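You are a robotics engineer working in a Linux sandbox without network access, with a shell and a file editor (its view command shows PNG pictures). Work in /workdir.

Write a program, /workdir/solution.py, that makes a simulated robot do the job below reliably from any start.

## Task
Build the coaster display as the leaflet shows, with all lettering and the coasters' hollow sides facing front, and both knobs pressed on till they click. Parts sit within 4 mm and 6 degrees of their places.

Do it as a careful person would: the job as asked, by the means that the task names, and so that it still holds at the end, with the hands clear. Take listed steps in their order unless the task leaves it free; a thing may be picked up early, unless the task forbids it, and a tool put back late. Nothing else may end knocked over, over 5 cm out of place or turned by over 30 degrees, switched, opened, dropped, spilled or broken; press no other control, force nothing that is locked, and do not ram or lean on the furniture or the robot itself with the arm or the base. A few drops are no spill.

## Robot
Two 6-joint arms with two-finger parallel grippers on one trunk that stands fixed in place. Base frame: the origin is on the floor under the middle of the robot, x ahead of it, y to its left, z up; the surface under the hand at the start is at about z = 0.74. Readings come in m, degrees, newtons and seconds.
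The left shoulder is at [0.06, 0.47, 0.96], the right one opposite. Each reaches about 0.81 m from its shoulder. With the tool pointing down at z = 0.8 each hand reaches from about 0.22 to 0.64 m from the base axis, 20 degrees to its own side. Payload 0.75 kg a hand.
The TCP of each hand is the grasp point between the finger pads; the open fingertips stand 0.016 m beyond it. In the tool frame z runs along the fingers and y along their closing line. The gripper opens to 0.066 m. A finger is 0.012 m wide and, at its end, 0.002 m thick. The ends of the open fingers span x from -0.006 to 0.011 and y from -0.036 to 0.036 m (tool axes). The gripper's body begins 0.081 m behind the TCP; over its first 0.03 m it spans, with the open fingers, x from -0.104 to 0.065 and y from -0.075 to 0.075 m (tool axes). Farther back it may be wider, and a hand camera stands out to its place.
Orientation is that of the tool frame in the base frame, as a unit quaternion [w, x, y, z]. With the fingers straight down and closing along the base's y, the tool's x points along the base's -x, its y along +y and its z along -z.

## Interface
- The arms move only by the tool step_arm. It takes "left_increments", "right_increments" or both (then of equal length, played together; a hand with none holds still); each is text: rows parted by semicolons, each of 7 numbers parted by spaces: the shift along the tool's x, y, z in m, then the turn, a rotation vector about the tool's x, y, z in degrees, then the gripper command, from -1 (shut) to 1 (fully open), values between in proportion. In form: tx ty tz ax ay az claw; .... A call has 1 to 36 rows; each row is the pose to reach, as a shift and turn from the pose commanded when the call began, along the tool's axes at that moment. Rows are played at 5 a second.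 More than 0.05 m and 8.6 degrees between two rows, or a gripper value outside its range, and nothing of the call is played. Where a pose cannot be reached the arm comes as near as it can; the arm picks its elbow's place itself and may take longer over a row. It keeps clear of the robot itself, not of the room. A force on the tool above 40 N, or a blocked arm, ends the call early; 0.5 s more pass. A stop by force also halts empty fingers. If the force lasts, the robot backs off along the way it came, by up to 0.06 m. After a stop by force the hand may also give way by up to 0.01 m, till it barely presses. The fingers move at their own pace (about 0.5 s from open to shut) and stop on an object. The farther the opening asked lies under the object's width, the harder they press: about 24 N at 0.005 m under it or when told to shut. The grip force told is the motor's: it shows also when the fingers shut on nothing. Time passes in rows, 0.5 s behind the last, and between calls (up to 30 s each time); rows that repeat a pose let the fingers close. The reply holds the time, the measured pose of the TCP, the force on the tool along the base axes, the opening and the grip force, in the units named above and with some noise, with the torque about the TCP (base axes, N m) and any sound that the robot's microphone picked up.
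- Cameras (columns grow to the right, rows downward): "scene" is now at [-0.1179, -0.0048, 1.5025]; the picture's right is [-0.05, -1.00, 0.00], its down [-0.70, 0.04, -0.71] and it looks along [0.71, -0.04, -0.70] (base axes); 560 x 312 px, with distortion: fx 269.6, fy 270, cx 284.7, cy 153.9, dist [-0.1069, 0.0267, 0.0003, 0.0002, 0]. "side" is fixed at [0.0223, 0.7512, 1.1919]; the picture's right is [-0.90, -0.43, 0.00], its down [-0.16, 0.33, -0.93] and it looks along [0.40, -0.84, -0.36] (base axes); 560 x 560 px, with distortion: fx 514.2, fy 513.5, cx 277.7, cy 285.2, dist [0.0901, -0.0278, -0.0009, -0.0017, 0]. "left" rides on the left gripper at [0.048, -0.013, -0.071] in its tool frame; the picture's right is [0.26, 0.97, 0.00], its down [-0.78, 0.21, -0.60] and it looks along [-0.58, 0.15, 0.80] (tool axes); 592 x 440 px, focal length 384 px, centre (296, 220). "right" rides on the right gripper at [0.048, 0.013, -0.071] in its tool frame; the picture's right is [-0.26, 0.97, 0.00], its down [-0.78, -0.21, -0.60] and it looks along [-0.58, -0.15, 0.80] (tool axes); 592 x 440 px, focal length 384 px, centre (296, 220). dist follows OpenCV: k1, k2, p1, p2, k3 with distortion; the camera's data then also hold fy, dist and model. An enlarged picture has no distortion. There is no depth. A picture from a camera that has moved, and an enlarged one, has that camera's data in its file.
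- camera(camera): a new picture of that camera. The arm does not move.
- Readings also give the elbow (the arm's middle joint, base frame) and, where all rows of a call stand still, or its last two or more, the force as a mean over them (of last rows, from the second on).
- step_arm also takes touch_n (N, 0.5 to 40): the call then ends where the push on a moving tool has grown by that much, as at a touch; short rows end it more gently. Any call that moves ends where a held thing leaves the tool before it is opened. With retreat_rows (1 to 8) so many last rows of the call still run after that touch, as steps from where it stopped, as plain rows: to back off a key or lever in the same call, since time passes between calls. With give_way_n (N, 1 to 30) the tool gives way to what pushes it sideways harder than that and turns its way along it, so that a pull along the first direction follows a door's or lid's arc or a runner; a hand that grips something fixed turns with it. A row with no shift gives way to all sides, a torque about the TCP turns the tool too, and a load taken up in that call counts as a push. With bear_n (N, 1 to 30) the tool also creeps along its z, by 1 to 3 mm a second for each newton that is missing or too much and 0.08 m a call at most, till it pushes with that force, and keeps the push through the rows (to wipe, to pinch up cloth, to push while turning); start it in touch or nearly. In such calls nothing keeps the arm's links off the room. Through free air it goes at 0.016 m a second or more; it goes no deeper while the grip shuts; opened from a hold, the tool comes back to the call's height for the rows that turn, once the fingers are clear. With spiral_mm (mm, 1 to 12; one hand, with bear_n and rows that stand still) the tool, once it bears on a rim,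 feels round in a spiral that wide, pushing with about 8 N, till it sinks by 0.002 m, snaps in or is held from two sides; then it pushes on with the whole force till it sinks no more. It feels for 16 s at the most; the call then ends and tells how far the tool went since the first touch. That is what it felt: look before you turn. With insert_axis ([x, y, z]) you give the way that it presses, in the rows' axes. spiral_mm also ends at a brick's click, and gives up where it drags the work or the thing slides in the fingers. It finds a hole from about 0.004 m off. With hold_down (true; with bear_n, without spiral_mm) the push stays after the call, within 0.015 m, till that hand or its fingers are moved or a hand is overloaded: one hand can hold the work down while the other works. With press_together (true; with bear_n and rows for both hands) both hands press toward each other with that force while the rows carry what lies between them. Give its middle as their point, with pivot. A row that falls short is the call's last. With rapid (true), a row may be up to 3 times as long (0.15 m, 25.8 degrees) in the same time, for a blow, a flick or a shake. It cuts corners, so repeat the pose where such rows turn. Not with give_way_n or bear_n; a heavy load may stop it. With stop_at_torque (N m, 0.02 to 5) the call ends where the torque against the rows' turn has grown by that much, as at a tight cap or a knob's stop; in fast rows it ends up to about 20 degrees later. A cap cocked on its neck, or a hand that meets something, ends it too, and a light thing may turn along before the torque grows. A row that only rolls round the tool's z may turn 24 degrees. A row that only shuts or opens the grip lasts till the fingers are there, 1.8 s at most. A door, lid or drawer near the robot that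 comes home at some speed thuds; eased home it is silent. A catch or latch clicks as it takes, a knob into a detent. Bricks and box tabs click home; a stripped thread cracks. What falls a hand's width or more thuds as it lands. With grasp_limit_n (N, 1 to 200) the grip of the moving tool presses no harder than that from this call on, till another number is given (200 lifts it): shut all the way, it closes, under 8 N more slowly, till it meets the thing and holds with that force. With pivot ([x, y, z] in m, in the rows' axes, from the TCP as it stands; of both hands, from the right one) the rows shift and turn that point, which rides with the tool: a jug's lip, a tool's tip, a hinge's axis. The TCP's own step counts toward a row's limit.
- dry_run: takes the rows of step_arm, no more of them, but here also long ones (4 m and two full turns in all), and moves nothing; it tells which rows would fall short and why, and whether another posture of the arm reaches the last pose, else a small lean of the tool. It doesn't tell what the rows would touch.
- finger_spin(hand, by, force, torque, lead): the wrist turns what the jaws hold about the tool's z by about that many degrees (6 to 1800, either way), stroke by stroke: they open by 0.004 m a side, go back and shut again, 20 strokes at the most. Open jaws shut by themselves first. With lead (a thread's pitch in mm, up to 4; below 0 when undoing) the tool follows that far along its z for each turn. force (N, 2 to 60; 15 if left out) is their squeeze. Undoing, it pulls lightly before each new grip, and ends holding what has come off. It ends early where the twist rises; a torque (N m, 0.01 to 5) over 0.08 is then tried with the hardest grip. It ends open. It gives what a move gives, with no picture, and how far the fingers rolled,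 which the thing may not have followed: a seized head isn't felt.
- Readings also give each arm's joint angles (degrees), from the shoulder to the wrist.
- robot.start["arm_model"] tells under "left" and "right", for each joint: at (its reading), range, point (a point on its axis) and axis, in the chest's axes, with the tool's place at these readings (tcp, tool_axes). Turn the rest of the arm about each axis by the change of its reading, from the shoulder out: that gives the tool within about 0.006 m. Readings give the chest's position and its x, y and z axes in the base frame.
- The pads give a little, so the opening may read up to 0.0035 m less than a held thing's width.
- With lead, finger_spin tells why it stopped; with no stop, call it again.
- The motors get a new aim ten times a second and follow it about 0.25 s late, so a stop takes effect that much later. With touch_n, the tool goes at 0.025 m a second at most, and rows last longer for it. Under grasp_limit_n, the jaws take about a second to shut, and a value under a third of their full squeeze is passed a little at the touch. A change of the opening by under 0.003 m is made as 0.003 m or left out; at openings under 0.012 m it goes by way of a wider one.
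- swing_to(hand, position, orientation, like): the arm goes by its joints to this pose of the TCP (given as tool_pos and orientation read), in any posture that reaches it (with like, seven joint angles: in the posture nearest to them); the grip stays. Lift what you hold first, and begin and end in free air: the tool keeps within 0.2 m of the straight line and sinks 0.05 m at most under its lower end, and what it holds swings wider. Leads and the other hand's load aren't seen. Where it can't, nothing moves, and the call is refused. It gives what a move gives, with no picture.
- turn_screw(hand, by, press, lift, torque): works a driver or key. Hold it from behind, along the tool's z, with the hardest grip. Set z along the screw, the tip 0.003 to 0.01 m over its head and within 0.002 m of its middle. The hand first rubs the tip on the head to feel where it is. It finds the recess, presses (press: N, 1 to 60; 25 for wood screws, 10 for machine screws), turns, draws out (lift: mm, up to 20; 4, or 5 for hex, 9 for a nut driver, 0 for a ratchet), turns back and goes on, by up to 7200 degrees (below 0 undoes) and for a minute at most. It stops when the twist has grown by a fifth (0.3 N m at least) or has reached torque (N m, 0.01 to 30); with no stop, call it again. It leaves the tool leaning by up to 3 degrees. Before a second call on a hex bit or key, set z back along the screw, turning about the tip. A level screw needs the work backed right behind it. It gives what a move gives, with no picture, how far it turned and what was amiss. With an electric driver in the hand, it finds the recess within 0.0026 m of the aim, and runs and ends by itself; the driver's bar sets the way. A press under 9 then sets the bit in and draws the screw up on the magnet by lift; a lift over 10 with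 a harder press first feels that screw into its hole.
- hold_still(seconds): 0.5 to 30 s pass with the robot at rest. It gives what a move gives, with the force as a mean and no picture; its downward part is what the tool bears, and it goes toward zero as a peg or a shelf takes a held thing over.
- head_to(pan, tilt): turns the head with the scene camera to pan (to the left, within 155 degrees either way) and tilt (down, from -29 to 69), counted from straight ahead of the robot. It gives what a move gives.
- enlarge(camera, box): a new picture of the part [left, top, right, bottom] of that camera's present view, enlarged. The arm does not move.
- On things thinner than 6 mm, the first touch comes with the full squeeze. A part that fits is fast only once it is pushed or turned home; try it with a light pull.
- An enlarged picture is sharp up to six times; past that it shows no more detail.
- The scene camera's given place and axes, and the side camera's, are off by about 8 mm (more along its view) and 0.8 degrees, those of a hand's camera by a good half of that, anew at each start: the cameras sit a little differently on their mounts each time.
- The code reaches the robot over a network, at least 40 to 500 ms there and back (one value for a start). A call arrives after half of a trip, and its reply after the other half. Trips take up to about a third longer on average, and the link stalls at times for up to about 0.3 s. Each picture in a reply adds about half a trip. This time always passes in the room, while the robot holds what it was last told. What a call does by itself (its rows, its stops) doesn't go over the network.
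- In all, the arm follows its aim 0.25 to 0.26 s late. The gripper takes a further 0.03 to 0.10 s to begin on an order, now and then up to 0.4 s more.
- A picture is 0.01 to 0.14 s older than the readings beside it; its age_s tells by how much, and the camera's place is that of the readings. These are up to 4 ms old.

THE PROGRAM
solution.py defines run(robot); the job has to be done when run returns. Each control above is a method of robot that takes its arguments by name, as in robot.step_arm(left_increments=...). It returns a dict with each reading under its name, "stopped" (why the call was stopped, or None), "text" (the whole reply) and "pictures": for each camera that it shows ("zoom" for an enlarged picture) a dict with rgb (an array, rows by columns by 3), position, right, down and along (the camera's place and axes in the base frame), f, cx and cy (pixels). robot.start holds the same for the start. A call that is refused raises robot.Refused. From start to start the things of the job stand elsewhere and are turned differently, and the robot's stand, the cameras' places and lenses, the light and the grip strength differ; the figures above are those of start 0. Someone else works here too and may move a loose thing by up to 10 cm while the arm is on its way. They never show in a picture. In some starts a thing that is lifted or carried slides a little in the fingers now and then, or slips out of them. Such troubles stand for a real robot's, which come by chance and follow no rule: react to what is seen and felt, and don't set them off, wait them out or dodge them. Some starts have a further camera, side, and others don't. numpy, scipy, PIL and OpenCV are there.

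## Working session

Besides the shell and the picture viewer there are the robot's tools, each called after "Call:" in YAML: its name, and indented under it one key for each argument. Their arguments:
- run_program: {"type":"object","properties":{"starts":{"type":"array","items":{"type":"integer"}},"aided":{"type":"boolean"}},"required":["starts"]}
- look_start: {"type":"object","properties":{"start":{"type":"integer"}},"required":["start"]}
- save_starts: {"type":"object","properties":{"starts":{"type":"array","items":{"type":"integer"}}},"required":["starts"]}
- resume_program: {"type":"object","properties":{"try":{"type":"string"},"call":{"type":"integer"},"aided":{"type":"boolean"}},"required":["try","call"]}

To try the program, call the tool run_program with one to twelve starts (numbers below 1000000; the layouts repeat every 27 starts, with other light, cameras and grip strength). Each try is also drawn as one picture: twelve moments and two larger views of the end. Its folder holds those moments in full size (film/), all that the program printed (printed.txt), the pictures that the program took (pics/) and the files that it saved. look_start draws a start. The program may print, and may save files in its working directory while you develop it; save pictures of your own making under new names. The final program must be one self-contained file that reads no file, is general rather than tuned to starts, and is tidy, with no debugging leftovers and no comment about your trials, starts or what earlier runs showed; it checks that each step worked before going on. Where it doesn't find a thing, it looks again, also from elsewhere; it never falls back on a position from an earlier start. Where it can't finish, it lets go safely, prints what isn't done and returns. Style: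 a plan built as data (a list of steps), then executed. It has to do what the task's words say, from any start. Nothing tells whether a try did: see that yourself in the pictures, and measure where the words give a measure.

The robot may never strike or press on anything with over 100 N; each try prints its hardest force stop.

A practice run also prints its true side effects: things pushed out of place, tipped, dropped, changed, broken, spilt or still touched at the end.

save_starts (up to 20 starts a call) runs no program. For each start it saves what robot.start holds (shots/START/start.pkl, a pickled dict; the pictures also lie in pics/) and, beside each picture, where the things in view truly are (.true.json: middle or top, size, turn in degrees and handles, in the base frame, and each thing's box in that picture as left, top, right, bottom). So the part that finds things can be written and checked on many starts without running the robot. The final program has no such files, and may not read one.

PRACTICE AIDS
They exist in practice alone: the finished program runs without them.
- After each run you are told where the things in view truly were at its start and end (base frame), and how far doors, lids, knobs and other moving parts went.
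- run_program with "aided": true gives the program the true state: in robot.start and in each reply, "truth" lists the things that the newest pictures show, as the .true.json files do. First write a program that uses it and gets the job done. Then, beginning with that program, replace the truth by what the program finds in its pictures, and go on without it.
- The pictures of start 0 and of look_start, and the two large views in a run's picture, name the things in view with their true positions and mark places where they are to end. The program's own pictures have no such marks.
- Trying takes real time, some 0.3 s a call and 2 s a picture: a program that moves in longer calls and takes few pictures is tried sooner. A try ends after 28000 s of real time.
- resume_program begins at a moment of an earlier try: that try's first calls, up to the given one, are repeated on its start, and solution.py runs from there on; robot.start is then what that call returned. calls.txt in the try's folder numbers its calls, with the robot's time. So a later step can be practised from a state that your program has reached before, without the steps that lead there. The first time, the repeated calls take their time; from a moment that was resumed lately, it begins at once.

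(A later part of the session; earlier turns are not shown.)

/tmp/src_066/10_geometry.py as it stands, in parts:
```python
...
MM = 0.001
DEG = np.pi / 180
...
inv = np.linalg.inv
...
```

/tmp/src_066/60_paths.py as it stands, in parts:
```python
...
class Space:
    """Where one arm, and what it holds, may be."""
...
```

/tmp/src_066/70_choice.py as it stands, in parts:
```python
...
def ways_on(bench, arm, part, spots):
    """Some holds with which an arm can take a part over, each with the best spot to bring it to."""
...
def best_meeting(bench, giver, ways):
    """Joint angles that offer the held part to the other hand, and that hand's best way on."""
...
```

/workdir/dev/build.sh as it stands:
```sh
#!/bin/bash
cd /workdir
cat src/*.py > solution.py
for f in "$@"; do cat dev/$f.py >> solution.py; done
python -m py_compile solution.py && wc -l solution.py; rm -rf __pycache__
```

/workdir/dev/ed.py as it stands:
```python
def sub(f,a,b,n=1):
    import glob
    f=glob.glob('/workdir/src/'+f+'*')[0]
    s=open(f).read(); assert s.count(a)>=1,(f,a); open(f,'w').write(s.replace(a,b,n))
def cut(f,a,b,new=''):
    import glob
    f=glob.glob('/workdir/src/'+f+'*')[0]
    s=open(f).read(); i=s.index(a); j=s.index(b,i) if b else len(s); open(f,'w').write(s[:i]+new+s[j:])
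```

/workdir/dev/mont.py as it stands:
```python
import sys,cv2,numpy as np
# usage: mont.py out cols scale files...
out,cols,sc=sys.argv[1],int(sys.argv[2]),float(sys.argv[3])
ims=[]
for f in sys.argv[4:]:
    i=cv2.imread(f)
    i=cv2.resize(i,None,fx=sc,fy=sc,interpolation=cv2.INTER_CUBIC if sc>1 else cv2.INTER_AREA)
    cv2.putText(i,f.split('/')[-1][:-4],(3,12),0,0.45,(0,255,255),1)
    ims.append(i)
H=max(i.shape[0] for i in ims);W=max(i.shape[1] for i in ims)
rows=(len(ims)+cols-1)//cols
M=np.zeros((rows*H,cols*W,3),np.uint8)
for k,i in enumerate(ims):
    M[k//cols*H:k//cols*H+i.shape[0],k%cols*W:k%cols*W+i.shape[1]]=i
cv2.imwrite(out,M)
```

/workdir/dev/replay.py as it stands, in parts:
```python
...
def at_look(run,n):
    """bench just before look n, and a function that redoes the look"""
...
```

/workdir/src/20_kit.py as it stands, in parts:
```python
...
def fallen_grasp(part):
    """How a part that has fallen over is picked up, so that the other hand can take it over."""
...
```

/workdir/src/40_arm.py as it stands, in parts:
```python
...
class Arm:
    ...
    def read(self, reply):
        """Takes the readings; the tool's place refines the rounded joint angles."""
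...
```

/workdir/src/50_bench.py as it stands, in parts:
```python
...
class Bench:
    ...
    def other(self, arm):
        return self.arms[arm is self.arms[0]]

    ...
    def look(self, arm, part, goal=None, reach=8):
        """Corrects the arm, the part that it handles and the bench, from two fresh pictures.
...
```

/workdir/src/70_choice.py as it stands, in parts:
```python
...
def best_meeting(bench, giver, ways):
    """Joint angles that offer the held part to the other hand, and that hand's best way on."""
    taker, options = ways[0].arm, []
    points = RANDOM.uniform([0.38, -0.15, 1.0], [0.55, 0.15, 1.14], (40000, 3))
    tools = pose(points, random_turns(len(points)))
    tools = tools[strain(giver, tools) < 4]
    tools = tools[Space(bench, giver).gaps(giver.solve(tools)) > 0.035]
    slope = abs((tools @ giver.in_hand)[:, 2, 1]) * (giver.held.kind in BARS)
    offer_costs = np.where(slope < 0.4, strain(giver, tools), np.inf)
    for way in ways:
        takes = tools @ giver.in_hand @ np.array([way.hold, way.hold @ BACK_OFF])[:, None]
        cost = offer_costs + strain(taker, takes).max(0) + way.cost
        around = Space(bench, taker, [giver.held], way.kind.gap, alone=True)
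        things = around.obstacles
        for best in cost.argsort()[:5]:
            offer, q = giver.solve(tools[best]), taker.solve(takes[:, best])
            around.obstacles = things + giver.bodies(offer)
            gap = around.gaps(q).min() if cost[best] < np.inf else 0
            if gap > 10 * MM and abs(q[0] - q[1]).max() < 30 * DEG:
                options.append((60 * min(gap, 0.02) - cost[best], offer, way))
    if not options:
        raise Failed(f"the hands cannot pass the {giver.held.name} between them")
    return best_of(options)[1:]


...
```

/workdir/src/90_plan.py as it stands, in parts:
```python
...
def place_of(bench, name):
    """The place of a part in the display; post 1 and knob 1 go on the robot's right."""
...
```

```bash
cd /workdir; cat dev/replay.py; grep -n "take white" -A3 runs/069_start68/log.txt | cut -c1-150 | head -30
```

```text
import pickle,sys,glob
exec(''.join(open(f).read() for f in sorted(glob.glob('/workdir/src/*.py')))+open('/workdir/dev/debug.py').read())
def load(run):
    f=open(glob.glob(f'/workdir/runs/{run}*/rec.pkl')[0],'rb'); first=pickle.load(f); log=[]
    if isinstance(first,tuple): return first
    while True:
        try: log.append(pickle.load(f))
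        except Exception: return first,log
class Replay:
    class Refused(Exception): pass
    is_replay=True
    def __init__(s,run): s.start,s.log=load(run); s.i=0
    def __getattr__(s,name):
        def f(**k):
            n,kk,r=s.log[s.i]; s.i+=1
            assert n==name,(n,name,s.i)
            return r
        return f
def joint_history(run):
    """yields (side, aims of the call, q read after)"""
    start,log=load(run); arms={s:Arm(s,start) for s in SIDES}
    for n,k,r in log:
        if 'left_tool_pos' in r:
            for a in arms.values(): a.read(r)
        if n=='swing_to':
            a=arms[k['hand']]; a.aim=np.delete(k['like'],2)*DEG*a.signs
        if n=='step_arm':
            for s,a in arms.items():
                if s+'_increments' in k:
                    rows=np.array([[float(v) for v in x.split()] for x in k[s+'_increments'].split(';')])
                    aims=inverse(forward(a.aim)@untwist(rows[:,:6]*np.repeat([1,DEG],3))); old=a.aim; a.aim=aims[-1]
                    yield s,old,aims,a.q.copy(),r
def bench_of(run):
    R=Replay(run);b=Bench(Machine(R));restore(b,pickle.load(open(glob.glob(f'/workdir/runs/{run}*/state.pkl')[0],'rb')));return b

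_cache={}
def at_look(run,n):
    """bench just before look n, and a function that redoes the look"""
    if run not in _cache: _cache[run]=(Replay(run),pickle.load(open(glob.glob(f'/workdir/runs/{run}*/states.pkl')[0],'rb')))
    R,S=_cache[run]; st,i,side,name,a,k=S[n]
    R.i=i; b=Bench(Machine(R)); restore(b,pickle.loads(st))
    b.lens=[r for nm,kk,r in R.log[:i] if nm=='camera' and kk['camera']=='scene'][-1]['pictures']['scene']
    arm=[x for x in b.arms if x.side==side][0]
    return b,arm,b[name],a,k
82: > take white tile left 0.0 t=976 call 511
83-   look 42 white tile 0.91 part [ 0.27 -0.19 -0.37 -0.06  0.41  0.71] arm [ 0.1  -0.73  0.31]
84-   look 43 white tile 0.91 part [-0.06 -1.01  0.02  0.23 -0.42  0.25] arm [ 0.06 -1.1   0.25]
85-   look 44 white tile 0.94 part [-0.17 -1.16  0.77  0.16  0.51  0.78] arm [-0.51 -0.6   0.14]
--
96: > take white tile left 0.0 t=1104 call 594
97-   look 51 white tile 0.92 part [-0.93  0.05 -0.97  0.12  1.66 -0.05] arm [-0.28 -0.55  0.18]
98-   look 52 white tile 0.79 part [-0.55  0.   -0.57 -0.12  0.11  0.42] arm [-0.19 -0.56 -1.07]
99-Trouble: the hands cannot pass the white tile between them. 610
--
106: > take white tile left 0.0 t=1194 call 651
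107-   look 57 white tile 0.92 part [ 0.48 -0.14  0.64 -0.28  0.2   0.2 ] arm [-0.36 -0.68  0.01]
108-   look 58 white tile 0.77 part [ 0.35  0.51 -0.22 -0.18 -0.13 -0.2 ] arm [ 0.24 -0.58 -1.23]
109-Trouble: the hands cannot pass the white tile between them. 667
--
116: > take white tile left 0.0 t=1288 call 709
117-   look 63 white tile 0.89 part [ 0.87 -0.11  0.98 -0.08 -2.47 -0.09] arm [ 0.51 -1.01  0.79]
118-   look 64 white tile 0.90 part [ 1.15 -0.1  -0.54 -0.39  0.12 -0.21] arm [-0.02  0.09 -1.76]
119-Trouble: the hands cannot pass the white tile between them. 725
--
126: > take white tile left 0.0 t=1382 call 766
127-   look 69 white tile 0.92 part [ 0.4   0.    0.45  0.09  0.92 -0.11] arm [ 0.16 -0.78 -0.14]
128-   look 70 white tile 0.81 part [ 0.51  0.37 -0.1  -0.23  0.27  0.19] arm [-0.13 -0.81 -1.27]
129-Trouble: the hands cannot pass the white tile between them. 782
--
136: > take white tile left 0.0 t=1476 call 823
137-   look 75 white tile 0.90 part [ 0.62  0.03  0.7   0.21 -0.04 -0.23] arm [ 0.25 -0.91 -0.12]
138-   look 76 white tile 0.93 part [-0.33  0.27 -1.5  -0.31  0.34  0.19] arm [-0.05 -0.3  -0.67]
139-Trouble: the hands cannot pass the white tile between them. 839
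```

```bash
cd /workdir; cat > /tmp/h1.py <<'EOF'
exec(open('/workdir/dev/replay.py').read())
for run,n in (('069_start68',52),('069_start68',58),('069_start68',64)):
    b,arm,part,a,k=at_look(run,n)
    place=place_of(b,part.name)
    arm.kind=fallen_grasp(part); b.look(arm,part,*a,**k)
    print('tcp in tile',inv(arm.in_hand)[:3,3]/MM,'axis',inv(arm.in_hand)[:3,2])
    ways=ways_on(b,b.other(arm),part,[(place,0)]); print(len(ways),[round(w.cost,1) for w in ways][::4])
    G=[]; og=Space.gaps
    def gaps(s,q):
        r=og(s,q)
        if len(q)==2: G.append((r.min()/MM,abs(q[0]-q[1]).max()/DEG))
        return r
    Space.gaps=gaps
    try: best_meeting(b,arm,ways); print('ok')
    except Failed as e: print(e)
    Space.gaps=og; G=np.array(G); print(len(G),np.sort(G[:,0])[::-1][:60:5])
EOF
python /tmp/h1.py
```

```text
tcp in tile [-0.21 -5.57  3.62] axis [0.   0.25 0.97]
13 [np.float64(0.1), np.float64(0.3), np.float64(0.8), np.float64(2.3)]
the hands cannot pass the white tile between them
65 [9.17 8.26 8.09 8.09 8.04 8.03 8.02 7.87 7.68 7.55 7.45 7.42]
tcp in tile [-0.22 -6.05  3.04] axis [-0.    0.25  0.97]
13 [np.float64(0.1), np.float64(0.3), np.float64(0.8), np.float64(2.3)]
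the hands cannot pass the white tile between them
65 [9.3  8.39 8.33 8.33 8.28 8.27 8.25 8.1  7.92 7.78 7.69 7.66]
tcp in tile [-0.18 -2.1   5.16] axis [-0.   -0.01  1.  ]
13 [np.float64(0.1), np.float64(0.3), np.float64(0.8), np.float64(2.4)]
the hands cannot pass the white tile between them
65 [8.17 7.93 7.73 7.57 7.45 7.37 7.09 6.93 6.86 6.82 6.78 6.76]
```

```bash
cd /workdir; cat > dev/x.py <<'EOF'
exec(open('/workdir/dev/ed.py').read())
sub('70','''            if gap > 10 * MM and abs(q[0] - q[1]).max() < 30 * DEG:
                options.append((60 * min(gap, 0.02) - cost[best], offer, way))
''','''            if gap > 5 * MM and abs(q[0] - q[1]).max() < 30 * DEG:
                tightness = np.interp(gap / MM, (5, 10, 20), (4, 0.6, 0))
                options.append((-tightness - cost[best], offer, way))
''')
EOF
python dev/x.py; P=runs/067_start3062/pics; ls $P | grep png | awk -F_ '{print $1+0, $2}' | sort -n | awk '$1>=860 {printf "%s%s ", $1, substr($2,1,1)}'
```

```text
863r 864z 869r 870z 871z 875z 876l 877z 886z 889l 890z 892z 893l 894z 898l 899z 906l 907z 919l 920z 924l 925z 926z 930z 931l 932z 941z 944l 945z 948z 949l 950z 955l 956z 966l 967z 971l 972z 979z 980z 981z 982z 983z 984z 985z 986z 987z 988z 989z 992z 993r 994z 1003z 1006r 1007z 1010z 1011r 1012z 1017r 1018z 1028r 1029z 1036r 1037z 1038z 1042z 1043l 1044z 1053z 1056l 1057z 1060z 1061l 1063z 1066l 1067z 1076l 1077z 1082z 1083l 1084z 1090l 1091z 1102l 1103z 1108z 1109l 1110z 1116l 1117z 1128l 1129z 1134z 1135l 1136z 1141l 1142z 1154l 1155z 1160z 1161l 1162z 1166l 1167z 1179l 1180z 1184z 1185l 1186z 1189l 1190z 1200l 1201z 1222z 1223z 1224z 1225z 1226z 1227z 1228z 1229z 1232l 1234l 1236l 1240l 1242z 1245l 1247l 1249l 1252l 1254z 1257z 1258z 1259z 1260z 1261z 1262z 1263z 1264z 1265z 1268l 1270l 1272l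 1275l 1277z 1281z 1282z 1283z 1284z 1285z 1286z 1287z 1288z 1289z 1290z 1293z 1294z 1295z 1296z 1297z 1298z 1299z 1300z 1301z 1304l 1306l 1308l 1311l 1313z 1316z 1317z 1318z 1319z 1320z 1321z 1322z 1323z 1324z 1325z 1328z 1329z 1330z 1331z 1332z 1333z 1334z 1335z 1336z 
```

```bash
cd /workdir; P=runs/067_start3062/pics; python dev/mont.py dev/a.png 5 0.6 $P/{955_left,966_left,971_left,972_zoom,993_right,1056_left,1066_left,1076_left,1077_zoom,1102_left,1179_left,1200_left,1201_zoom,1222_zoom,1232_left,1234_left,1245_left,1247_left,1254_zoom,1336_zoom}.png
```

```text
(no output)
```

View /workdir/dev/a.png

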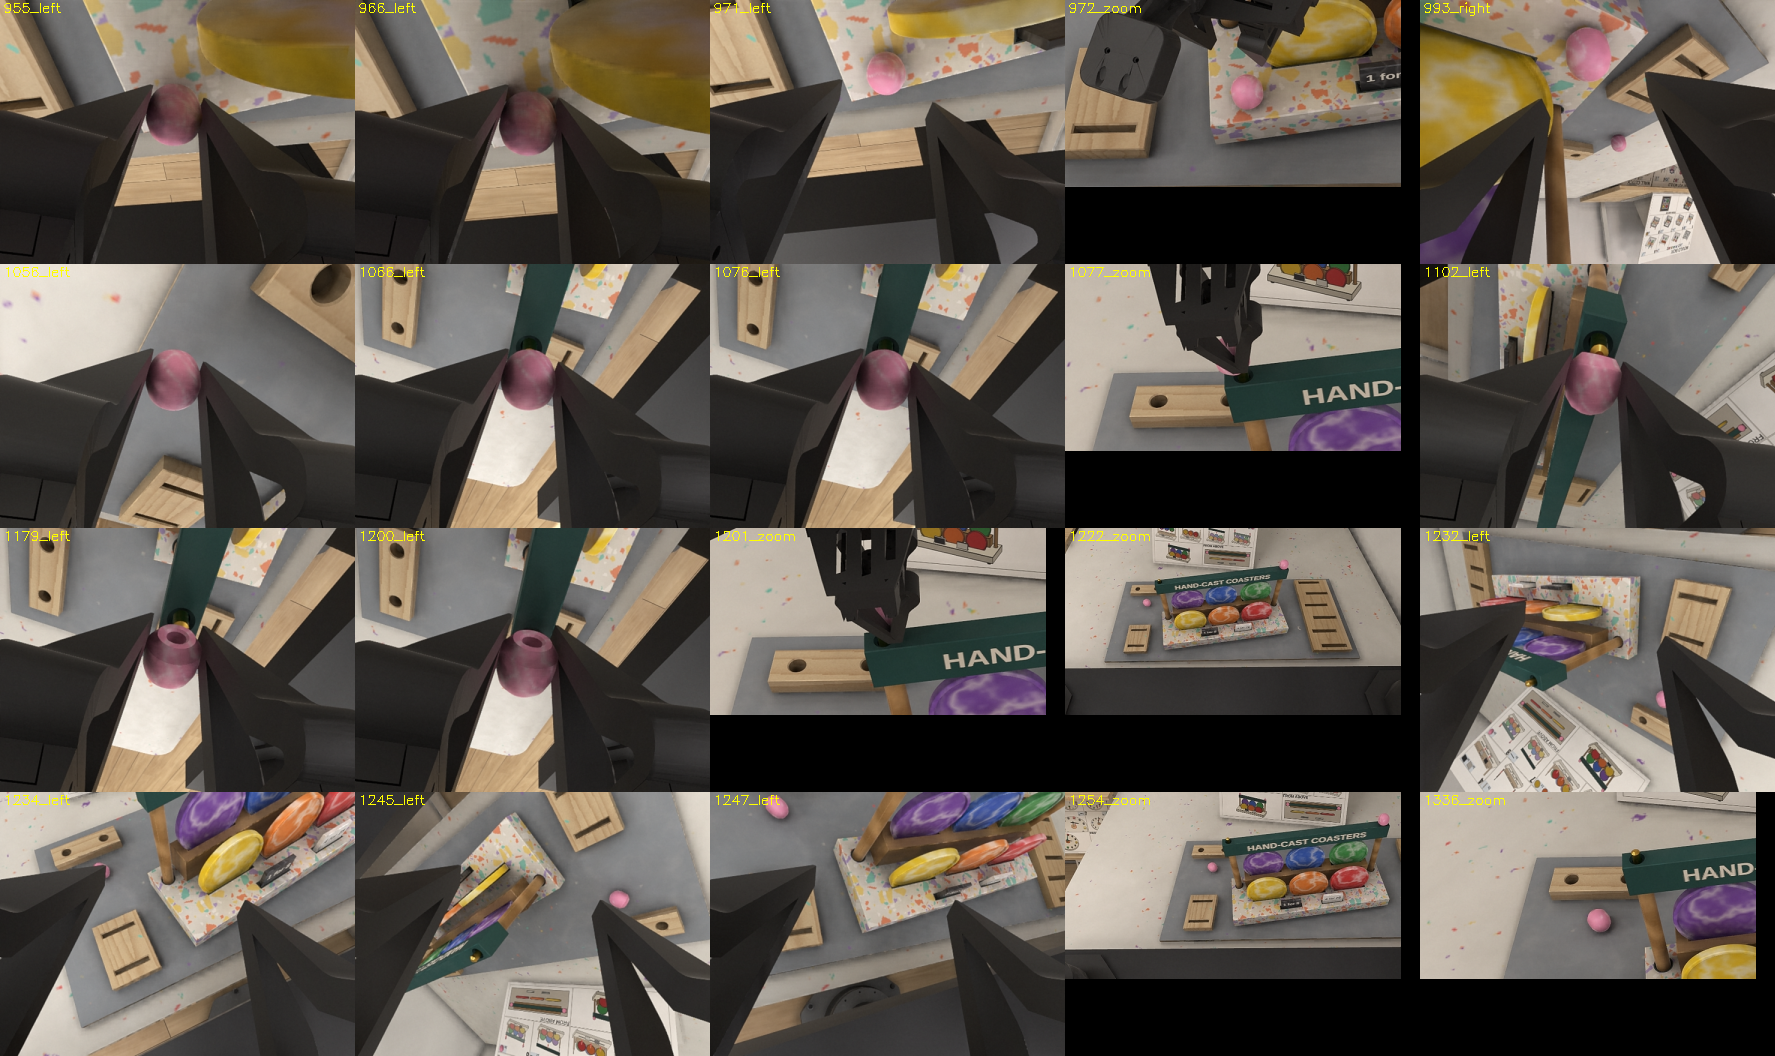

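```bash
cd /workdir; for d in runs/0[4-6]*/; do f=$d/log.txt; [ -f $f ] || f=$d/printed.txt; t=$(grep -h "^Trouble" $f 2>/dev/null | grep knob | sed 's/Trouble: //; s/\. *[0-9]*$//' | sort | uniq -c | awk '{$1=$1; printf "%s; ",$0}'); [ -n "$t" ] && echo "$(basename $d): $t" | cut -c1-200; done; echo; echo DROPS; for f in runs/0[3-6]*/log.txt; do grep -q "inject\|t4" $(dirname $f)/solution.py && continue; awk -v r=$(basename $(dirname $f)) '/> take/{p=$3" "$4; n++} /left the tool|slipped out/{printf "%s#%d ", p, n}' $f; done | fold -w 200
```

```text
044_start333: 1 the knob 2 is not where it was; 
045_start2050: 1 the knob 2 is not where it was; 
050_start339: 1 the knob 1 is not where it was; 
051_start37: 1 alarm knob 2; 
051_start57: 1 alarm knob 2; 
051_start87: 1 alarm knob 2; 
052_start117: 1 the left hand does not get to the knob 2; 
066_start3048: 1 the knob 1 is not where it was; 
067_start3062: 5 no hand can move the knob 2; 1 the knob 1 did not stay in its place; 1 the knob 2 does not go in; 
067_start3066: 1 the knob 1 did not stay in its place; 
067_start3070: 1 the knob 1 is not where it was; 
068_start3070: 3 the knob 2 is nowhere to be seen; 1 the knob 2 slipped out of the fingers; 1 the right hand did not close on the knob 2; 

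DROPS
sign right#2 riser right#1 riser right#3 riser right#1 sign right#14 post 1#4 sign left#15 knob 2#19 sign left#2 sign right#2 
```

```bash
cd /workdir; dev/build.sh; awk 'length>100' solution.py; python -m pyflakes solution.py 2>&1 | head; cp solution.py /tmp/solution_070.py; rm -rf /tmp/src_070; cp -r src /tmp/src_070
```

```text
2505 solution.py
python3.13: No module named pyflakes
```

Call:
run_program:
  starts: [3062,3070,357,3071,3072,3073,3074,3075,3076,3077,3078,3079]

```text
start 3062: the program ran to its end; ended at 1725 s after 914 calls; force stops 0; side effects: none; picture: runs/070_start3062/film.png
truly, at the start (base frame, m): terrazzo display plinth middle [0.497, -0.045, 0.777], turned -90.0 degrees; slotted oak riser middle [0.335, -0.007, 0.771], turned -90.0 degrees; purple display coaster middle [0.388, -0.365, 0.8], turned -90.0 degrees; blue display coaster middle [0.549, -0.348, 0.8], turned -90.0 degrees; green display coaster middle [0.28, -0.366, 0.8], turned -90.0 degrees; yellow display coaster middle [0.441, -0.349, 0.8], turned -90.0 degrees; orange display coaster middle [0.333, -0.35, 0.8], turned -90.0 degrees; red display coaster middle [0.496, -0.365, 0.8], turned -90.0 degrees; sign post middle [0.525, 0.296, 0.852], turned -90.0 degrees; sign post middle [0.525, 0.226, 0.852], turned -90.0 degrees; header sign middle [0.292, -0.046, 0.769], turned -90.0 degrees; black price tile middle [0.345, 0.259, 0.774], turned -90.0 degrees; white price tile middle [0.285, 0.259, 0.774], turned -90.0 degrees; post knob middle [0.459, 0.337, 0.762], turned 126.0 degrees; post knob middle [0.449, 0.223, 0.762], turned -90.0 degrees; coaster display work board middle [0.412, -0.045, 0.753], turned -90.0 degrees
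truly, at the end (base frame, m): terrazzo display plinth middle [0.365, -0.021, 0.777], turned -83.0 degrees; slotted oak riser middle [0.402, -0.016, 0.813], turned -83.0 degrees; purple display coaster middle [0.389, 0.091, 0.868], turned -83.0 degrees; blue display coaster middle [0.402, -0.019, 0.868], turned -83.0 degrees; green display coaster middle [0.416, -0.124, 0.868], turned -83.0 degrees; yellow display coaster middle [0.34, 0.084, 0.823], turned -83.0 degrees; orange display coaster middle [0.353, -0.022, 0.823], turned -83.0 degrees; red display coaster middle [0.366, -0.131, 0.823], turned -83.0 degrees; sign post middle [0.38, 0.162, 0.871], turned -174.0 degrees; sign post middle [0.424, -0.195, 0.871], turned -142.0 degrees; header sign middle [0.402, -0.017, 0.943], turned -83.0 degrees; black price tile middle [0.312, 0.025, 0.8], turned -83.0 degrees; white price tile middle [0.324, -0.08, 0.8], turned -83.0 degrees; post knob middle [0.38, 0.162, 0.977], turned 28.0 degrees; post knob middle [0.424, -0.195, 0.977], turned -68.0 degrees
The display is built.

start 3070: the program ran to its end; ended at 1732 s after 966 calls; force stops 0; side effects: none; picture: runs/070_start3070/film.png
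truly, at the start (base frame, m): terrazzo display plinth middle [0.533, -0.039, 0.777], turned -91.0 degrees; slotted oak riser middle [0.41, -0.106, 0.771], turned -88.0 degrees; purple display coaster middle [0.416, -0.357, 0.8], turned -91.0 degrees; blue display coaster middle [0.578, -0.344, 0.8], turned -91.0 degrees; green display coaster middle [0.308, -0.355, 0.8], turned -91.0 degrees; yellow display coaster middle [0.47, -0.342, 0.8], turned -91.0 degrees; orange display coaster middle [0.362, -0.34, 0.8], turned -91.0 degrees; red display coaster middle [0.524, -0.359, 0.8], turned -91.0 degrees; sign post middle [0.569, 0.3, 0.852], turned -91.0 degrees; sign post middle [0.567, 0.23, 0.852], turned -91.0 degrees; header sign middle [0.324, 0.002, 0.769], turned 100.0 degrees; black price tile middle [0.388, 0.268, 0.774], turned -91.0 degrees; white price tile middle [0.328, 0.269, 0.774], turned -91.0 degrees; post knob middle [0.465, 0.358, 0.762], turned -174.0 degrees; post knob middle [0.479, 0.206, 0.762], turned -60.0 degrees; coaster display work board middle [0.448, -0.038, 0.753], turned -91.0 degrees
truly, at the end (base frame, m): terrazzo display plinth middle [0.378, -0.006, 0.777], turned -89.0 degrees; slotted oak riser middle [0.415, -0.005, 0.813], turned -89.0 degrees; purple display coaster middle [0.413, 0.099, 0.868], turned -89.0 degrees; blue display coaster middle [0.415, -0.003, 0.868], turned -89.0 degrees; green display coaster middle [0.417, -0.109, 0.868], turned -89.0 degrees; yellow display coaster middle [0.364, 0.097, 0.823], turned -89.0 degrees; orange display coaster middle [0.366, -0.009, 0.823], turned -89.0 degrees; red display coaster middle [0.367, -0.115, 0.823], turned -89.0 degrees; sign post middle [0.412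, 0.174, 0.871], turned 169.0 degrees; sign post middle [0.418, -0.185, 0.871], turned -146.0 degrees; header sign middle [0.415, -0.005, 0.943], turned -89.0 degrees; black price tile middle [0.329, 0.046, 0.8], turned -89.0 degrees; white price tile middle [0.331, -0.06, 0.8], turned -89.0 degrees; post knob middle [0.412, 0.174, 0.977], turned -138.0 degrees; post knob middle [0.418, -0.185, 0.977], turned 61.0 degrees
Trouble: the riser is not where it was.
The display is built.

start 357: the program ran to its end; ended at 1895 s after 1021 calls; force stops 0; side effects: none; picture: runs/070_start357/film.png
truly, at the start (base frame, m): terrazzo display plinth middle [0.538, 0.086, 0.777], turned -91.0 degrees; slotted oak riser middle [0.414, 0.088, 0.771], turned -91.0 degrees; purple display coaster middle [0.42, -0.232, 0.8], turned -91.0 degrees; blue display coaster middle [0.582, -0.219, 0.8], turned -91.0 degrees; green display coaster middle [0.312, -0.23, 0.8], turned -91.0 degrees; yellow display coaster middle [0.474, -0.217, 0.8], turned -91.0 degrees; orange display coaster middle [0.366, -0.215, 0.8], turned -91.0 degrees; red display coaster middle [0.528, -0.234, 0.8], turned -91.0 degrees; sign post middle [0.575, 0.425, 0.852], turned -91.0 degrees; sign post middle [0.574, 0.355, 0.852], turned -91.0 degrees; header sign middle [0.347, 0.134, 0.769], turned 92.0 degrees; black price tile middle [0.395, 0.393, 0.774], turned -91.0 degrees; white price tile middle [0.335, 0.395, 0.774], turned -91.0 degrees; post knob middle [0.485, 0.427, 0.762], turned -91.0 degrees; post knob middle [0.498, 0.317, 0.762], turned 67.0 degrees; coaster display work board middle [0.454, 0.087, 0.753], turned -91.0 degrees
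truly, at the end (base frame, m): terrazzo display plinth middle [0.382, 0.059, 0.777], turned -93.0 degrees; slotted oak riser middle [0.419, 0.057, 0.813], turned 87.0 degrees; purple display coaster middle [0.425, 0.16, 0.868], turned -93.0 degrees; blue display coaster middle [0.419, 0.059, 0.868], turned -93.0 degrees; green display coaster middle [0.414, -0.046, 0.868], turned -93.0 degrees; yellow display coaster middle [0.376, 0.163, 0.823], turned -93.0 degrees; orange display coaster middle [0.371, 0.058, 0.823], turned -93.0 degrees; red display coaster middle [0.365, -0.044, 0.823], turned -93.0 degrees; sign post middle [0.429, 0.237, 0.871], turned -131.0 degrees; sign post middle [0.41, -0.123, 0.871], turned -162.0 degrees; header sign middle [0.42, 0.057, 0.943], turned -93.0 degrees; black price tile middle [0.338, 0.114, 0.8], turned -93.0 degrees; white price tile middle [0.332, 0.008, 0.8], turned -93.0 degrees; post knob middle [0.429, 0.237, 0.977], turned 160.0 degrees; post knob middle [0.41, -0.123, 0.977], turned 92.0 degrees
Trouble: the riser is not where it was.
Trouble: a move ended early: stopped in row 12 (left hand): the held thing left the tool; the commanded pose is now the measured one.
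Trouble: a move ended early: stopped in row 10 (left hand): the held thing left the tool; the commanded pose is now the measured one.
The display is built.

start 3071: the program ran to its end; ended at 1389 s after 980 calls; force stops 0; side effects: none; picture: runs/070_start3071/film.png
truly, at the start (base frame, m): terrazzo display plinth middle [0.505, 0.013, 0.777], turned -90.0 degrees; slotted oak riser middle [0.38, 0.012, 0.771], turned -90.0 degrees; purple display coaster middle [0.394, -0.308, 0.8], turned -90.0 degrees; blue display coaster middle [0.556, -0.291, 0.8], turned -90.0 degrees; green display coaster middle [0.286, -0.308, 0.8], turned -90.0 degrees; yellow display coaster middle [0.448, -0.291, 0.8], turned -90.0 degrees; orange display coaster middle [0.34, -0.292, 0.8], turned -90.0 degrees; red display coaster middle [0.502, -0.307, 0.8], turned -90.0 degrees; sign post middle [0.533, 0.353, 0.852], turned -90.0 degrees; sign post middle [0.533, 0.283, 0.852], turned -90.0 degrees; header sign middle [0.311, 0.001, 0.769], turned 89.0 degrees; black price tile middle [0.353, 0.317, 0.774], turned -90.0 degrees; white price tile middle [0.293, 0.317, 0.774], turned -90.0 degrees; post knob middle [0.452, 0.409, 0.762], turned -139.0 degrees; post knob middle [0.463, 0.256, 0.762], turned 27.0 degrees; coaster display work board middle [0.42, 0.012, 0.753], turned -90.0 degrees
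truly, at the end (base frame, m): terrazzo display plinth middle [0.369, -0.003, 0.777], turned -94.0 degrees; slotted oak riser middle [0.407, -0.005, 0.813], turned -94.0 degrees; purple display coaster middle [0.415, 0.103, 0.868], turned -95.0 degrees; blue display coaster middle [0.407, -0.006, 0.868], turned -94.0 degrees; green display coaster middle [0.399, -0.111, 0.868], turned -95.0 degrees; yellow display coaster middle [0.365, 0.107, 0.823], turned -94.0 degrees; orange display coaster middle [0.357, 0.0, 0.823], turned -94.0 degrees; red display coaster middle [0.35, -0.105, 0.823], turned -94.0 degrees; sign post middle [0.419, 0.174, 0.871], turned 142.0 degrees; sign post middle [0.393, -0.185, 0.871], turned -143.0 degrees; header sign middle [0.407, -0.006, 0.943], turned -94.0 degrees; black price tile middle [0.326, 0.054, 0.8], turned -94.0 degrees; white price tile middle [0.318, -0.052, 0.8], turned -94.0 degrees; post knob middle [0.419, 0.174, 0.977], turned -68.0 degrees; post knob middle [0.393, -0.184, 0.977], turned -163.0 degrees
Trouble: a move ended early: stopped in row 5 (right hand): the held thing left the tool; the commanded pose is now the measured one.
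Trouble: the knob 2 is not where it was.
The display is built.

start 3072: the program ran to its end; ended at 1935 s after 1100 calls; force stops 0; side effects: none; picture: runs/070_start3072/film.png
truly, at the start (base frame, m): terrazzo display plinth middle [0.567, 0.012, 0.773], turned -91.0 degrees; slotted oak riser middle [0.363, -0.065, 0.771], turned 94.0 degrees; purple display coaster middle [0.388, -0.322, 0.8], turned -90.0 degrees; blue display coaster middle [0.55, -0.306, 0.8], turned -90.0 degrees; green display coaster middle [0.28, -0.322, 0.8], turned -90.0 degrees; yellow display coaster middle [0.442, -0.306, 0.8], turned -90.0 degrees; orange display coaster middle [0.334, -0.306, 0.8], turned -90.0 degrees; red display coaster middle [0.496, -0.322, 0.8], turned -90.0 degrees; sign post middle [0.531, 0.338, 0.852], turned -90.0 degrees; sign post middle [0.531, 0.268, 0.852], turned -90.0 degrees; header sign middle [0.295, -0.002, 0.769], turned -90.0 degrees; black price tile middle [0.351, 0.303, 0.774], turned -90.0 degrees; white price tile middle [0.291, 0.303, 0.774], turned -90.0 degrees; post knob middle [0.461, 0.349, 0.762], turned 28.0 degrees; post knob middle [0.449, 0.197, 0.762], turned -17.0 degrees; coaster display work board middle [0.415, -0.002, 0.753], turned -90.0 degrees
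truly, at the end (base frame, m): terrazzo display plinth middle [0.361, 0.004, 0.777], turned -94.0 degrees; slotted oak riser middle [0.397, 0.002, 0.813], turned 86.0 degrees; purple display coaster middle [0.404, 0.105, 0.868], turned -94.0 degrees; blue display coaster middle [0.397, 0.0, 0.868], turned -94.0 degrees; green display coaster middle [0.391, -0.102, 0.868], turned -94.0 degrees; yellow display coaster middle [0.354, 0.108, 0.823], turned -94.0 degrees; orange display coaster middle [0.349, 0.006, 0.823], turned -94.0 degrees; red display coaster middle [0.343, -0.098, 0.823], turned -94.0 degrees; sign post middle [0.409, 0.181, 0.871], turned 151.0 degrees; sign post middle [0.386, -0.178, 0.871], turned 163.0 degrees; header sign middle [0.398, 0.001, 0.943], turned -93.0 degrees; black price tile middle [0.316, 0.059, 0.8], turned -94.0 degrees; white price tile middle [0.31, -0.047, 0.8], turned -94.0 degrees; post knob middle [0.409, 0.182, 0.977], turned -79.0 degrees; post knob middle [0.387, -0.178, 0.977], turned -39.0 degrees
Trouble: a move ended early: stopped in row 6 (right hand): the held thing left the tool; the commanded pose is now the measured one.
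The display is built.

start 3073: the program ran to its end; ended at 1856 s after 1001 calls; force stops 0; side effects: none; picture: runs/070_start3073/film.png
truly, at the start (base frame, m): terrazzo display plinth middle [0.555, -0.078, 0.777], turned -92.0 degrees; slotted oak riser middle [0.43, -0.073, 0.771], turned -92.0 degrees; purple display coaster middle [0.43, -0.393, 0.8], turned -92.0 degrees; blue display coaster middle [0.593, -0.383, 0.8], turned -92.0 degrees; green display coaster middle [0.322, -0.389, 0.8], turned -92.0 degrees; yellow display coaster middle [0.485, -0.379, 0.8], turned -92.0 degrees; orange display coaster middle [0.377, -0.375, 0.8], turned -92.0 degrees; red display coaster middle [0.538, -0.397, 0.8], turned -92.0 degrees; sign post middle [0.598, 0.261, 0.852], turned -92.0 degrees; sign post middle [0.595, 0.191, 0.852], turned -92.0 degrees; header sign middle [0.343, 0.004, 0.769], turned -105.0 degrees; black price tile middle [0.417, 0.233, 0.774], turned -92.0 degrees; white price tile middle [0.357, 0.235, 0.774], turned -92.0 degrees; post knob middle [0.482, 0.37, 0.753], turned -60.0 degrees; post knob middle [0.489, 0.168, 0.762], turned 67.0 degrees; coaster display work board middle [0.47, -0.074, 0.753], turned -92.0 degrees
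truly, at the end (base frame, m): terrazzo display plinth middle [0.379, -0.04, 0.777], turned -91.0 degrees; slotted oak riser middle [0.417, -0.04, 0.813], turned -91.0 degrees; purple display coaster middle [0.419, 0.069, 0.868], turned -91.0 degrees; blue display coaster middle [0.417, -0.042, 0.868], turned -91.0 degrees; green display coaster middle [0.416, -0.143, 0.868], turned -91.0 degrees; yellow display coaster middle [0.369, 0.064, 0.823], turned -91.0 degrees; orange display coaster middle [0.367, -0.037, 0.823], turned -91.0 degrees; red display coaster middle [0.366, -0.147, 0.823], turned -91.0 degrees; sign post middle [0.419, 0.14, 0.871], turned -70.0 degrees; sign post middle [0.414, -0.22, 0.871], turned 136.0 degrees; header sign middle [0.417, -0.04, 0.943], turned -91.0 degrees; black price tile middle [0.332, 0.014, 0.8], turned -91.0 degrees; white price tile middle [0.331, -0.092, 0.8], turned -91.0 degrees; post knob middle [0.419, 0.14, 0.977], turned -157.0 degrees; post knob middle [0.414, -0.22, 0.977], turned -118.0 degrees
The display is built.

start 3074: the program ran to its end; ended at 1409 s after 935 calls; force stops 0; side effects: none; picture: runs/070_start3074/film.png
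truly, at the start (base frame, m): terrazzo display plinth middle [0.491, -0.026, 0.777], turned -90.0 degrees; slotted oak riser middle [0.366, -0.025, 0.771], turned -90.0 degrees; purple display coaster middle [0.377, -0.345, 0.8], turned -90.0 degrees; blue display coaster middle [0.539, -0.33, 0.8], turned -90.0 degrees; green display coaster middle [0.269, -0.344, 0.8], turned -90.0 degrees; yellow display coaster middle [0.431, -0.329, 0.8], turned -90.0 degrees; orange display coaster middle [0.323, -0.328, 0.8], turned -90.0 degrees; red display coaster middle [0.485, -0.346, 0.8], turned -90.0 degrees; sign post middle [0.524, 0.314, 0.852], turned -90.0 degrees; sign post middle [0.524, 0.244, 0.852], turned -90.0 degrees; header sign middle [0.285, -0.011, 0.769], turned 80.0 degrees; black price tile middle [0.344, 0.28, 0.774], turned -90.0 degrees; white price tile middle [0.284, 0.281, 0.774], turned -90.0 degrees; post knob middle [0.427, 0.297, 0.762], turned 93.0 degrees; post knob middle [0.414, 0.237, 0.762], turned 17.0 degrees; coaster display work board middle [0.406, -0.025, 0.753], turned -90.0 degrees
truly, at the end (base frame, m): terrazzo display plinth middle [0.362, -0.006, 0.777], turned -83.0 degrees; slotted oak riser middle [0.399, -0.001, 0.813], turned -83.0 degrees; purple display coaster middle [0.386, 0.102, 0.868], turned -83.0 degrees; blue display coaster middle [0.399, 0.002, 0.868], turned -83.0 degrees; green display coaster middle [0.412, -0.103, 0.868], turned -83.0 degrees; yellow display coaster middle [0.337, 0.095, 0.823], turned -83.0 degrees; orange display coaster middle [0.35, -0.004, 0.823], turned -83.0 degrees; red display coaster middle [0.363, -0.11, 0.823], turned -83.0 degrees; sign post middle [0.375,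 0.178, 0.871], turned -121.0 degrees; sign post middle [0.422, -0.179, 0.871], turned -140.0 degrees; header sign middle [0.398, -0.001, 0.943], turned -82.0 degrees; black price tile middle [0.307, 0.041, 0.8], turned -83.0 degrees; white price tile middle [0.321, -0.065, 0.8], turned -83.0 degrees; post knob middle [0.375, 0.177, 0.977], turned 151.0 degrees; post knob middle [0.422, -0.179, 0.977], turned 159.0 degrees
The display is built.

start 3075: the program ran to its end; ended at 2115 s after 1246 calls; force stops 0; side effects: none; picture: runs/070_start3075/film.png
truly, at the start (base frame, m): terrazzo display plinth middle [0.59, -0.04, 0.777], turned -90.0 degrees; slotted oak riser middle [0.465, -0.039, 0.771], turned -90.0 degrees; purple display coaster middle [0.476, -0.359, 0.8], turned -90.0 degrees; blue display coaster middle [0.638, -0.344, 0.8], turned -90.0 degrees; green display coaster middle [0.368, -0.358, 0.8], turned -90.0 degrees; yellow display coaster middle [0.53, -0.343, 0.8], turned -90.0 degrees; orange display coaster middle [0.422, -0.343, 0.8], turned -90.0 degrees; red display coaster middle [0.584, -0.36, 0.8], turned -90.0 degrees; sign post middle [0.623, 0.3, 0.852], turned -90.0 degrees; sign post middle [0.622, 0.23, 0.852], turned -90.0 degrees; header sign middle [0.379, -0.02, 0.769], turned 85.0 degrees; black price tile middle [0.442, 0.266, 0.774], turned -90.0 degrees; white price tile middle [0.382, 0.267, 0.774], turned -90.0 degrees; post knob middle [0.526, 0.351, 0.762], turned -42.0 degrees; post knob middle [0.518, 0.196, 0.762], turned -46.0 degrees; coaster display work board middle [0.505, -0.039, 0.753], turned -90.0 degrees
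truly, at the end (base frame, m): terrazzo display plinth middle [0.415, -0.006, 0.777], turned -91.0 degrees; slotted oak riser middle [0.452, -0.006, 0.813], turned -90.0 degrees; purple display coaster middle [0.453, 0.103, 0.868], turned -91.0 degrees; blue display coaster middle [0.452, -0.008, 0.868], turned -91.0 degrees; green display coaster middle [0.451, -0.109, 0.868], turned -90.0 degrees; yellow display coaster middle [0.404, 0.098, 0.823], turned -91.0 degrees; orange display coaster middle [0.403, -0.008, 0.823], turned -91.0 degrees; red display coaster middle [0.402, -0.114, 0.823], turned -91.0 degrees; sign post middle [0.454, 0.174, 0.871], turned 170.0 degrees; sign post middle [0.45, -0.186, 0.871], turned -167.0 degrees; header sign middle [0.452, -0.006, 0.943], turned -91.0 degrees; black price tile middle [0.368, 0.047, 0.8], turned -91.0 degrees; white price tile middle [0.367, -0.059, 0.8], turned -91.0 degrees; post knob middle [0.495, 0.29, 0.761], turned 40.0 degrees; post knob middle [0.45, -0.186, 0.977], turned 61.0 degrees
Trouble: a move ended early: stopped in row 11 (left hand): the held thing left the tool; the commanded pose is now the measured one.
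Trouble: the knob 2 is not where it was.
Trouble: the knob 2 does not go in.
Trouble: no hand can move the knob 2.
Trouble: no hand can move the knob 2.
Trouble: no hand can move the knob 2.
Trouble: no hand can move the knob 2.
Not done: mount knob 2
Not done: inspect

start 3076: the program ran to its end; ended at 1348 s after 909 calls; force stops 0; side effects: none; picture: runs/070_start3076/film.png
truly, at the start (base frame, m): terrazzo display plinth middle [0.497, 0.002, 0.777], turned -90.0 degrees; slotted oak riser middle [0.39, 0.045, 0.771], turned 87.0 degrees; purple display coaster middle [0.386, -0.319, 0.8], turned -90.0 degrees; blue display coaster middle [0.548, -0.302, 0.8], turned -90.0 degrees; green display coaster middle [0.278, -0.319, 0.8], turned -90.0 degrees; yellow display coaster middle [0.44, -0.303, 0.8], turned -90.0 degrees; orange display coaster middle [0.332, -0.303, 0.8], turned -90.0 degrees; red display coaster middle [0.494, -0.319, 0.8], turned -90.0 degrees; sign post middle [0.526, 0.342, 0.852], turned -90.0 degrees; sign post middle [0.526, 0.272, 0.852], turned -90.0 degrees; header sign middle [0.314, 0.011, 0.769], turned -89.0 degrees; black price tile middle [0.346, 0.306, 0.774], turned -90.0 degrees; white price tile middle [0.286, 0.306, 0.774], turned -90.0 degrees; post knob middle [0.437, 0.391, 0.762], turned 31.0 degrees; post knob middle [0.436, 0.271, 0.762], turned -90.0 degrees; coaster display work board middle [0.412, 0.001, 0.753], turned -90.0 degrees
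truly, at the end (base frame, m): terrazzo display plinth middle [0.379, -0.006, 0.777], turned -91.0 degrees; slotted oak riser middle [0.416, -0.007, 0.813], turned 88.0 degrees; purple display coaster middle [0.419, 0.098, 0.868], turned -92.0 degrees; blue display coaster middle [0.416, -0.006, 0.868], turned -92.0 degrees; green display coaster middle [0.413, -0.11, 0.868], turned -92.0 degrees; yellow display coaster middle [0.37, 0.098, 0.823], turned -91.0 degrees; orange display coaster middle [0.367, -0.003, 0.823], turned -91.0 degrees; red display coaster middle [0.364, -0.114, 0.823], turned -92.0 degrees; sign post middle [0.42, 0.173, 0.871], turned -52.0 degrees; sign post middle [0.411, -0.187, 0.871], turned -161.0 degrees; header sign middle [0.416, -0.007, 0.943], turned -91.0 degrees; black price tile middle [0.332, 0.048, 0.8], turned -92.0 degrees; white price tile middle [0.329, -0.058, 0.8], turned -92.0 degrees; post knob middle [0.42, 0.173, 0.977], turned 99.0 degrees; post knob middle [0.411, -0.187, 0.977], turned 108.0 degrees
The display is built.

start 3077: the program ran to its end; ended at 1568 s after 1045 calls; force stops 0; side effects: none; picture: runs/070_start3077/film.png
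truly, at the start (base frame, m): terrazzo display plinth middle [0.574, -0.046, 0.777], turned 88.0 degrees; slotted oak riser middle [0.462, -0.131, 0.771], turned 93.0 degrees; purple display coaster middle [0.488, -0.376, 0.8], turned -89.0 degrees; blue display coaster middle [0.65, -0.356, 0.8], turned -89.0 degrees; green display coaster middle [0.38, -0.379, 0.8], turned -89.0 degrees; yellow display coaster middle [0.542, -0.359, 0.8], turned -89.0 degrees; orange display coaster middle [0.434, -0.361, 0.8], turned -89.0 degrees; red display coaster middle [0.596, -0.373, 0.8], turned -89.0 degrees; sign post middle [0.614, 0.288, 0.852], turned -89.0 degrees; sign post middle [0.615, 0.218, 0.852], turned -89.0 degrees; header sign middle [0.387, -0.058, 0.769], turned -89.0 degrees; black price tile middle [0.434, 0.248, 0.774], turned -89.0 degrees; white price tile middle [0.374, 0.247, 0.774], turned -89.0 degrees; post knob middle [0.531, 0.332, 0.762], turned 139.0 degrees; post knob middle [0.533, 0.225, 0.762], turned -35.0 degrees; coaster display work board middle [0.507, -0.055, 0.753], turned -89.0 degrees
truly, at the end (base frame, m): terrazzo display plinth middle [0.411, -0.025, 0.777], turned 91.0 degrees; slotted oak riser middle [0.374, -0.024, 0.813], turned 91.0 degrees; purple display coaster middle [0.376, -0.133, 0.868], turned 91.0 degrees; blue display coaster middle [0.375, -0.024, 0.868], turned 91.0 degrees; green display coaster middle [0.373, 0.08, 0.868], turned 91.0 degrees; yellow display coaster middle [0.425, -0.133, 0.823], turned 91.0 degrees; orange display coaster middle [0.423, -0.024, 0.823], turned 91.0 degrees; red display coaster middle [0.422, 0.084, 0.823], turned 91.0 degrees; sign post middle [0.372, 0.155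, 0.871], turned -108.0 degrees; sign post middle [0.376, -0.205, 0.871], turned -160.0 degrees; header sign middle [0.374, -0.025, 0.943], turned 91.0 degrees; black price tile middle [0.46, -0.077, 0.8], turned 91.0 degrees; white price tile middle [0.459, 0.029, 0.8], turned 91.0 degrees; post knob middle [0.372, 0.155, 0.977], turned -136.0 degrees; post knob middle [0.376, -0.205, 0.977], turned 149.0 degrees
The display is built.

start 3078: the program ran to its end; ended at 1672 s after 923 calls; force stops 0; side effects: none; picture: runs/070_start3078/film.png
truly, at the start (base frame, m): terrazzo display plinth middle [0.497, -0.014, 0.777], turned -91.0 degrees; slotted oak riser middle [0.377, -0.093, 0.771], turned 85.0 degrees; purple display coaster middle [0.379, -0.332, 0.8], turned -91.0 degrees; blue display coaster middle [0.542, -0.318, 0.8], turned -91.0 degrees; green display coaster middle [0.271, -0.33, 0.8], turned -91.0 degrees; yellow display coaster middle [0.434, -0.317, 0.8], turned -91.0 degrees; orange display coaster middle [0.326, -0.315, 0.8], turned -91.0 degrees; red display coaster middle [0.487, -0.334, 0.8], turned -91.0 degrees; sign post middle [0.532, 0.326, 0.852], turned -91.0 degrees; sign post middle [0.531, 0.256, 0.852], turned -91.0 degrees; header sign middle [0.292, -0.01, 0.769], turned -91.0 degrees; black price tile middle [0.352, 0.294, 0.774], turned -91.0 degrees; white price tile middle [0.292, 0.295, 0.774], turned -91.0 degrees; post knob middle [0.428, 0.332, 0.762], turned -123.0 degrees; post knob middle [0.441, 0.257, 0.762], turned -91.0 degrees; coaster display work board middle [0.412, -0.012, 0.753], turned -91.0 degrees
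truly, at the end (base frame, m): terrazzo display plinth middle [0.36, -0.001, 0.777], turned -88.0 degrees; slotted oak riser middle [0.398, 0.0, 0.813], turned -88.0 degrees; purple display coaster middle [0.394, 0.104, 0.868], turned -88.0 degrees; blue display coaster middle [0.398, -0.001, 0.868], turned -88.0 degrees; green display coaster middle [0.401, -0.103, 0.868], turned -88.0 degrees; yellow display coaster middle [0.345, 0.102, 0.823], turned -88.0 degrees; orange display coaster middle [0.348, 0.001, 0.823], turned -88.0 degrees; red display coaster middle [0.352, -0.105, 0.823], turned -88.0 degrees; sign post middle [0.392, 0.18, 0.871], turned -81.0 degrees; sign post middle [0.403, -0.18, 0.871], turned 164.0 degrees; header sign middle [0.398, 0.0, 0.943], turned -88.0 degrees; black price tile middle [0.311, 0.05, 0.8], turned -88.0 degrees; white price tile middle [0.314, -0.056, 0.8], turned -88.0 degrees; post knob middle [0.392, 0.18, 0.977], turned 137.0 degrees; post knob middle [0.403, -0.18, 0.977], turned -48.0 degrees
Trouble: the knob 1 is not where it was.
The display is built.

start 3079: the program ran to its end; ended at 1418 s after 918 calls; force stops 0; side effects: none; picture: runs/070_start3079/film.png
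truly, at the start (base frame, m): terrazzo display plinth middle [0.557, -0.004, 0.777], turned -90.0 degrees; slotted oak riser middle [0.432, -0.005, 0.771], turned -90.0 degrees; purple display coaster middle [0.446, -0.325, 0.8], turned -90.0 degrees; blue display coaster middle [0.608, -0.308, 0.8], turned -90.0 degrees; green display coaster middle [0.338, -0.325, 0.8], turned -90.0 degrees; yellow display coaster middle [0.5, -0.308, 0.8], turned -90.0 degrees; orange display coaster middle [0.392, -0.309, 0.8], turned -90.0 degrees; red display coaster middle [0.554, -0.324, 0.8], turned -90.0 degrees; sign post middle [0.585, 0.336, 0.852], turned -90.0 degrees; sign post middle [0.586, 0.266, 0.852], turned -90.0 degrees; header sign middle [0.352, -0.005, 0.769], turned -90.0 degrees; black price tile middle [0.405, 0.3, 0.774], turned -90.0 degrees; white price tile middle [0.345, 0.3, 0.774], turned -90.0 degrees; post knob middle [0.478, 0.376, 0.762], turned -154.0 degrees; post knob middle [0.496, 0.245, 0.762], turned 140.0 degrees; coaster display work board middle [0.472, -0.004, 0.753], turned -90.0 degrees
truly, at the end (base frame, m): terrazzo display plinth middle [0.38, 0.007, 0.777], turned -87.0 degrees; slotted oak riser middle [0.417, 0.009, 0.813], turned -87.0 degrees; purple display coaster middle [0.411, 0.114, 0.868], turned -87.0 degrees; blue display coaster middle [0.417, 0.008, 0.868], turned -87.0 degrees; green display coaster middle [0.423, -0.094, 0.868], turned -87.0 degrees; yellow display coaster middle [0.362, 0.113, 0.823], turned -87.0 degrees; orange display coaster middle [0.368, 0.003, 0.823], turned -87.0 degrees; red display coaster middle [0.374, -0.097, 0.823], turned -87.0 degrees; sign post middle [0.407, 0.189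, 0.871], turned -177.0 degrees; sign post middle [0.427, -0.171, 0.871], turned -166.0 degrees; header sign middle [0.417, 0.009, 0.943], turned -87.0 degrees; black price tile middle [0.329, 0.057, 0.8], turned -87.0 degrees; white price tile middle [0.335, -0.049, 0.8], turned -87.0 degrees; post knob middle [0.407, 0.189, 0.977], turned 179.0 degrees; post knob middle [0.427, -0.171, 0.977], turned 32.0 degrees
The display is built.
```

```bash
cd /workdir; P=runs/070_start3075/pics; ls $P | grep png | awk -F_ '{print $1+0, $2}' | sort -n | awk '$1>=940 && $1<1230 {printf "%s%s ", $1, substr($2,1,1)}'
```

```text
940l 941z 944z 945l 946z 952l 953z 957l 958z 962l 963z 968z 969r 970z 979z 982r 983z 987z 988r 989z 993r 994z 1004r 1005z 1012r 1013z 1014z 1018z 1025z 1026z 1027z 1028z 1029z 1030z 1031z 1033z 1034z 1035z 1038z 1039l 1040z 1049z 1052l 1053z 1055z 1056l 1057z 1062l 1063z 1075l 1076z 1080z 1081l 1082z 1088l 1089z 1101l 1102z 1106z 1107l 1108z 1114l 1115z 1125l 1126z 1130z 1131l 1132z 1137l 1138z 1150l 1151z 1155z 1156l 1157z 1161l 1162z 1175l 1176z 1180z 1181l 1182z 1187l 1188z 1200l 1201z 1210l 1211z 1215l 1216z 1221l 1222z 1226l 1227z 
```

Call:
save_starts:
  starts: [3075]

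```text
shots/3075: start.pkl, pics/000_scene.true.json, pics/000_right.true.json, pics/000_left.true.json, pics/000_side.true.json
```

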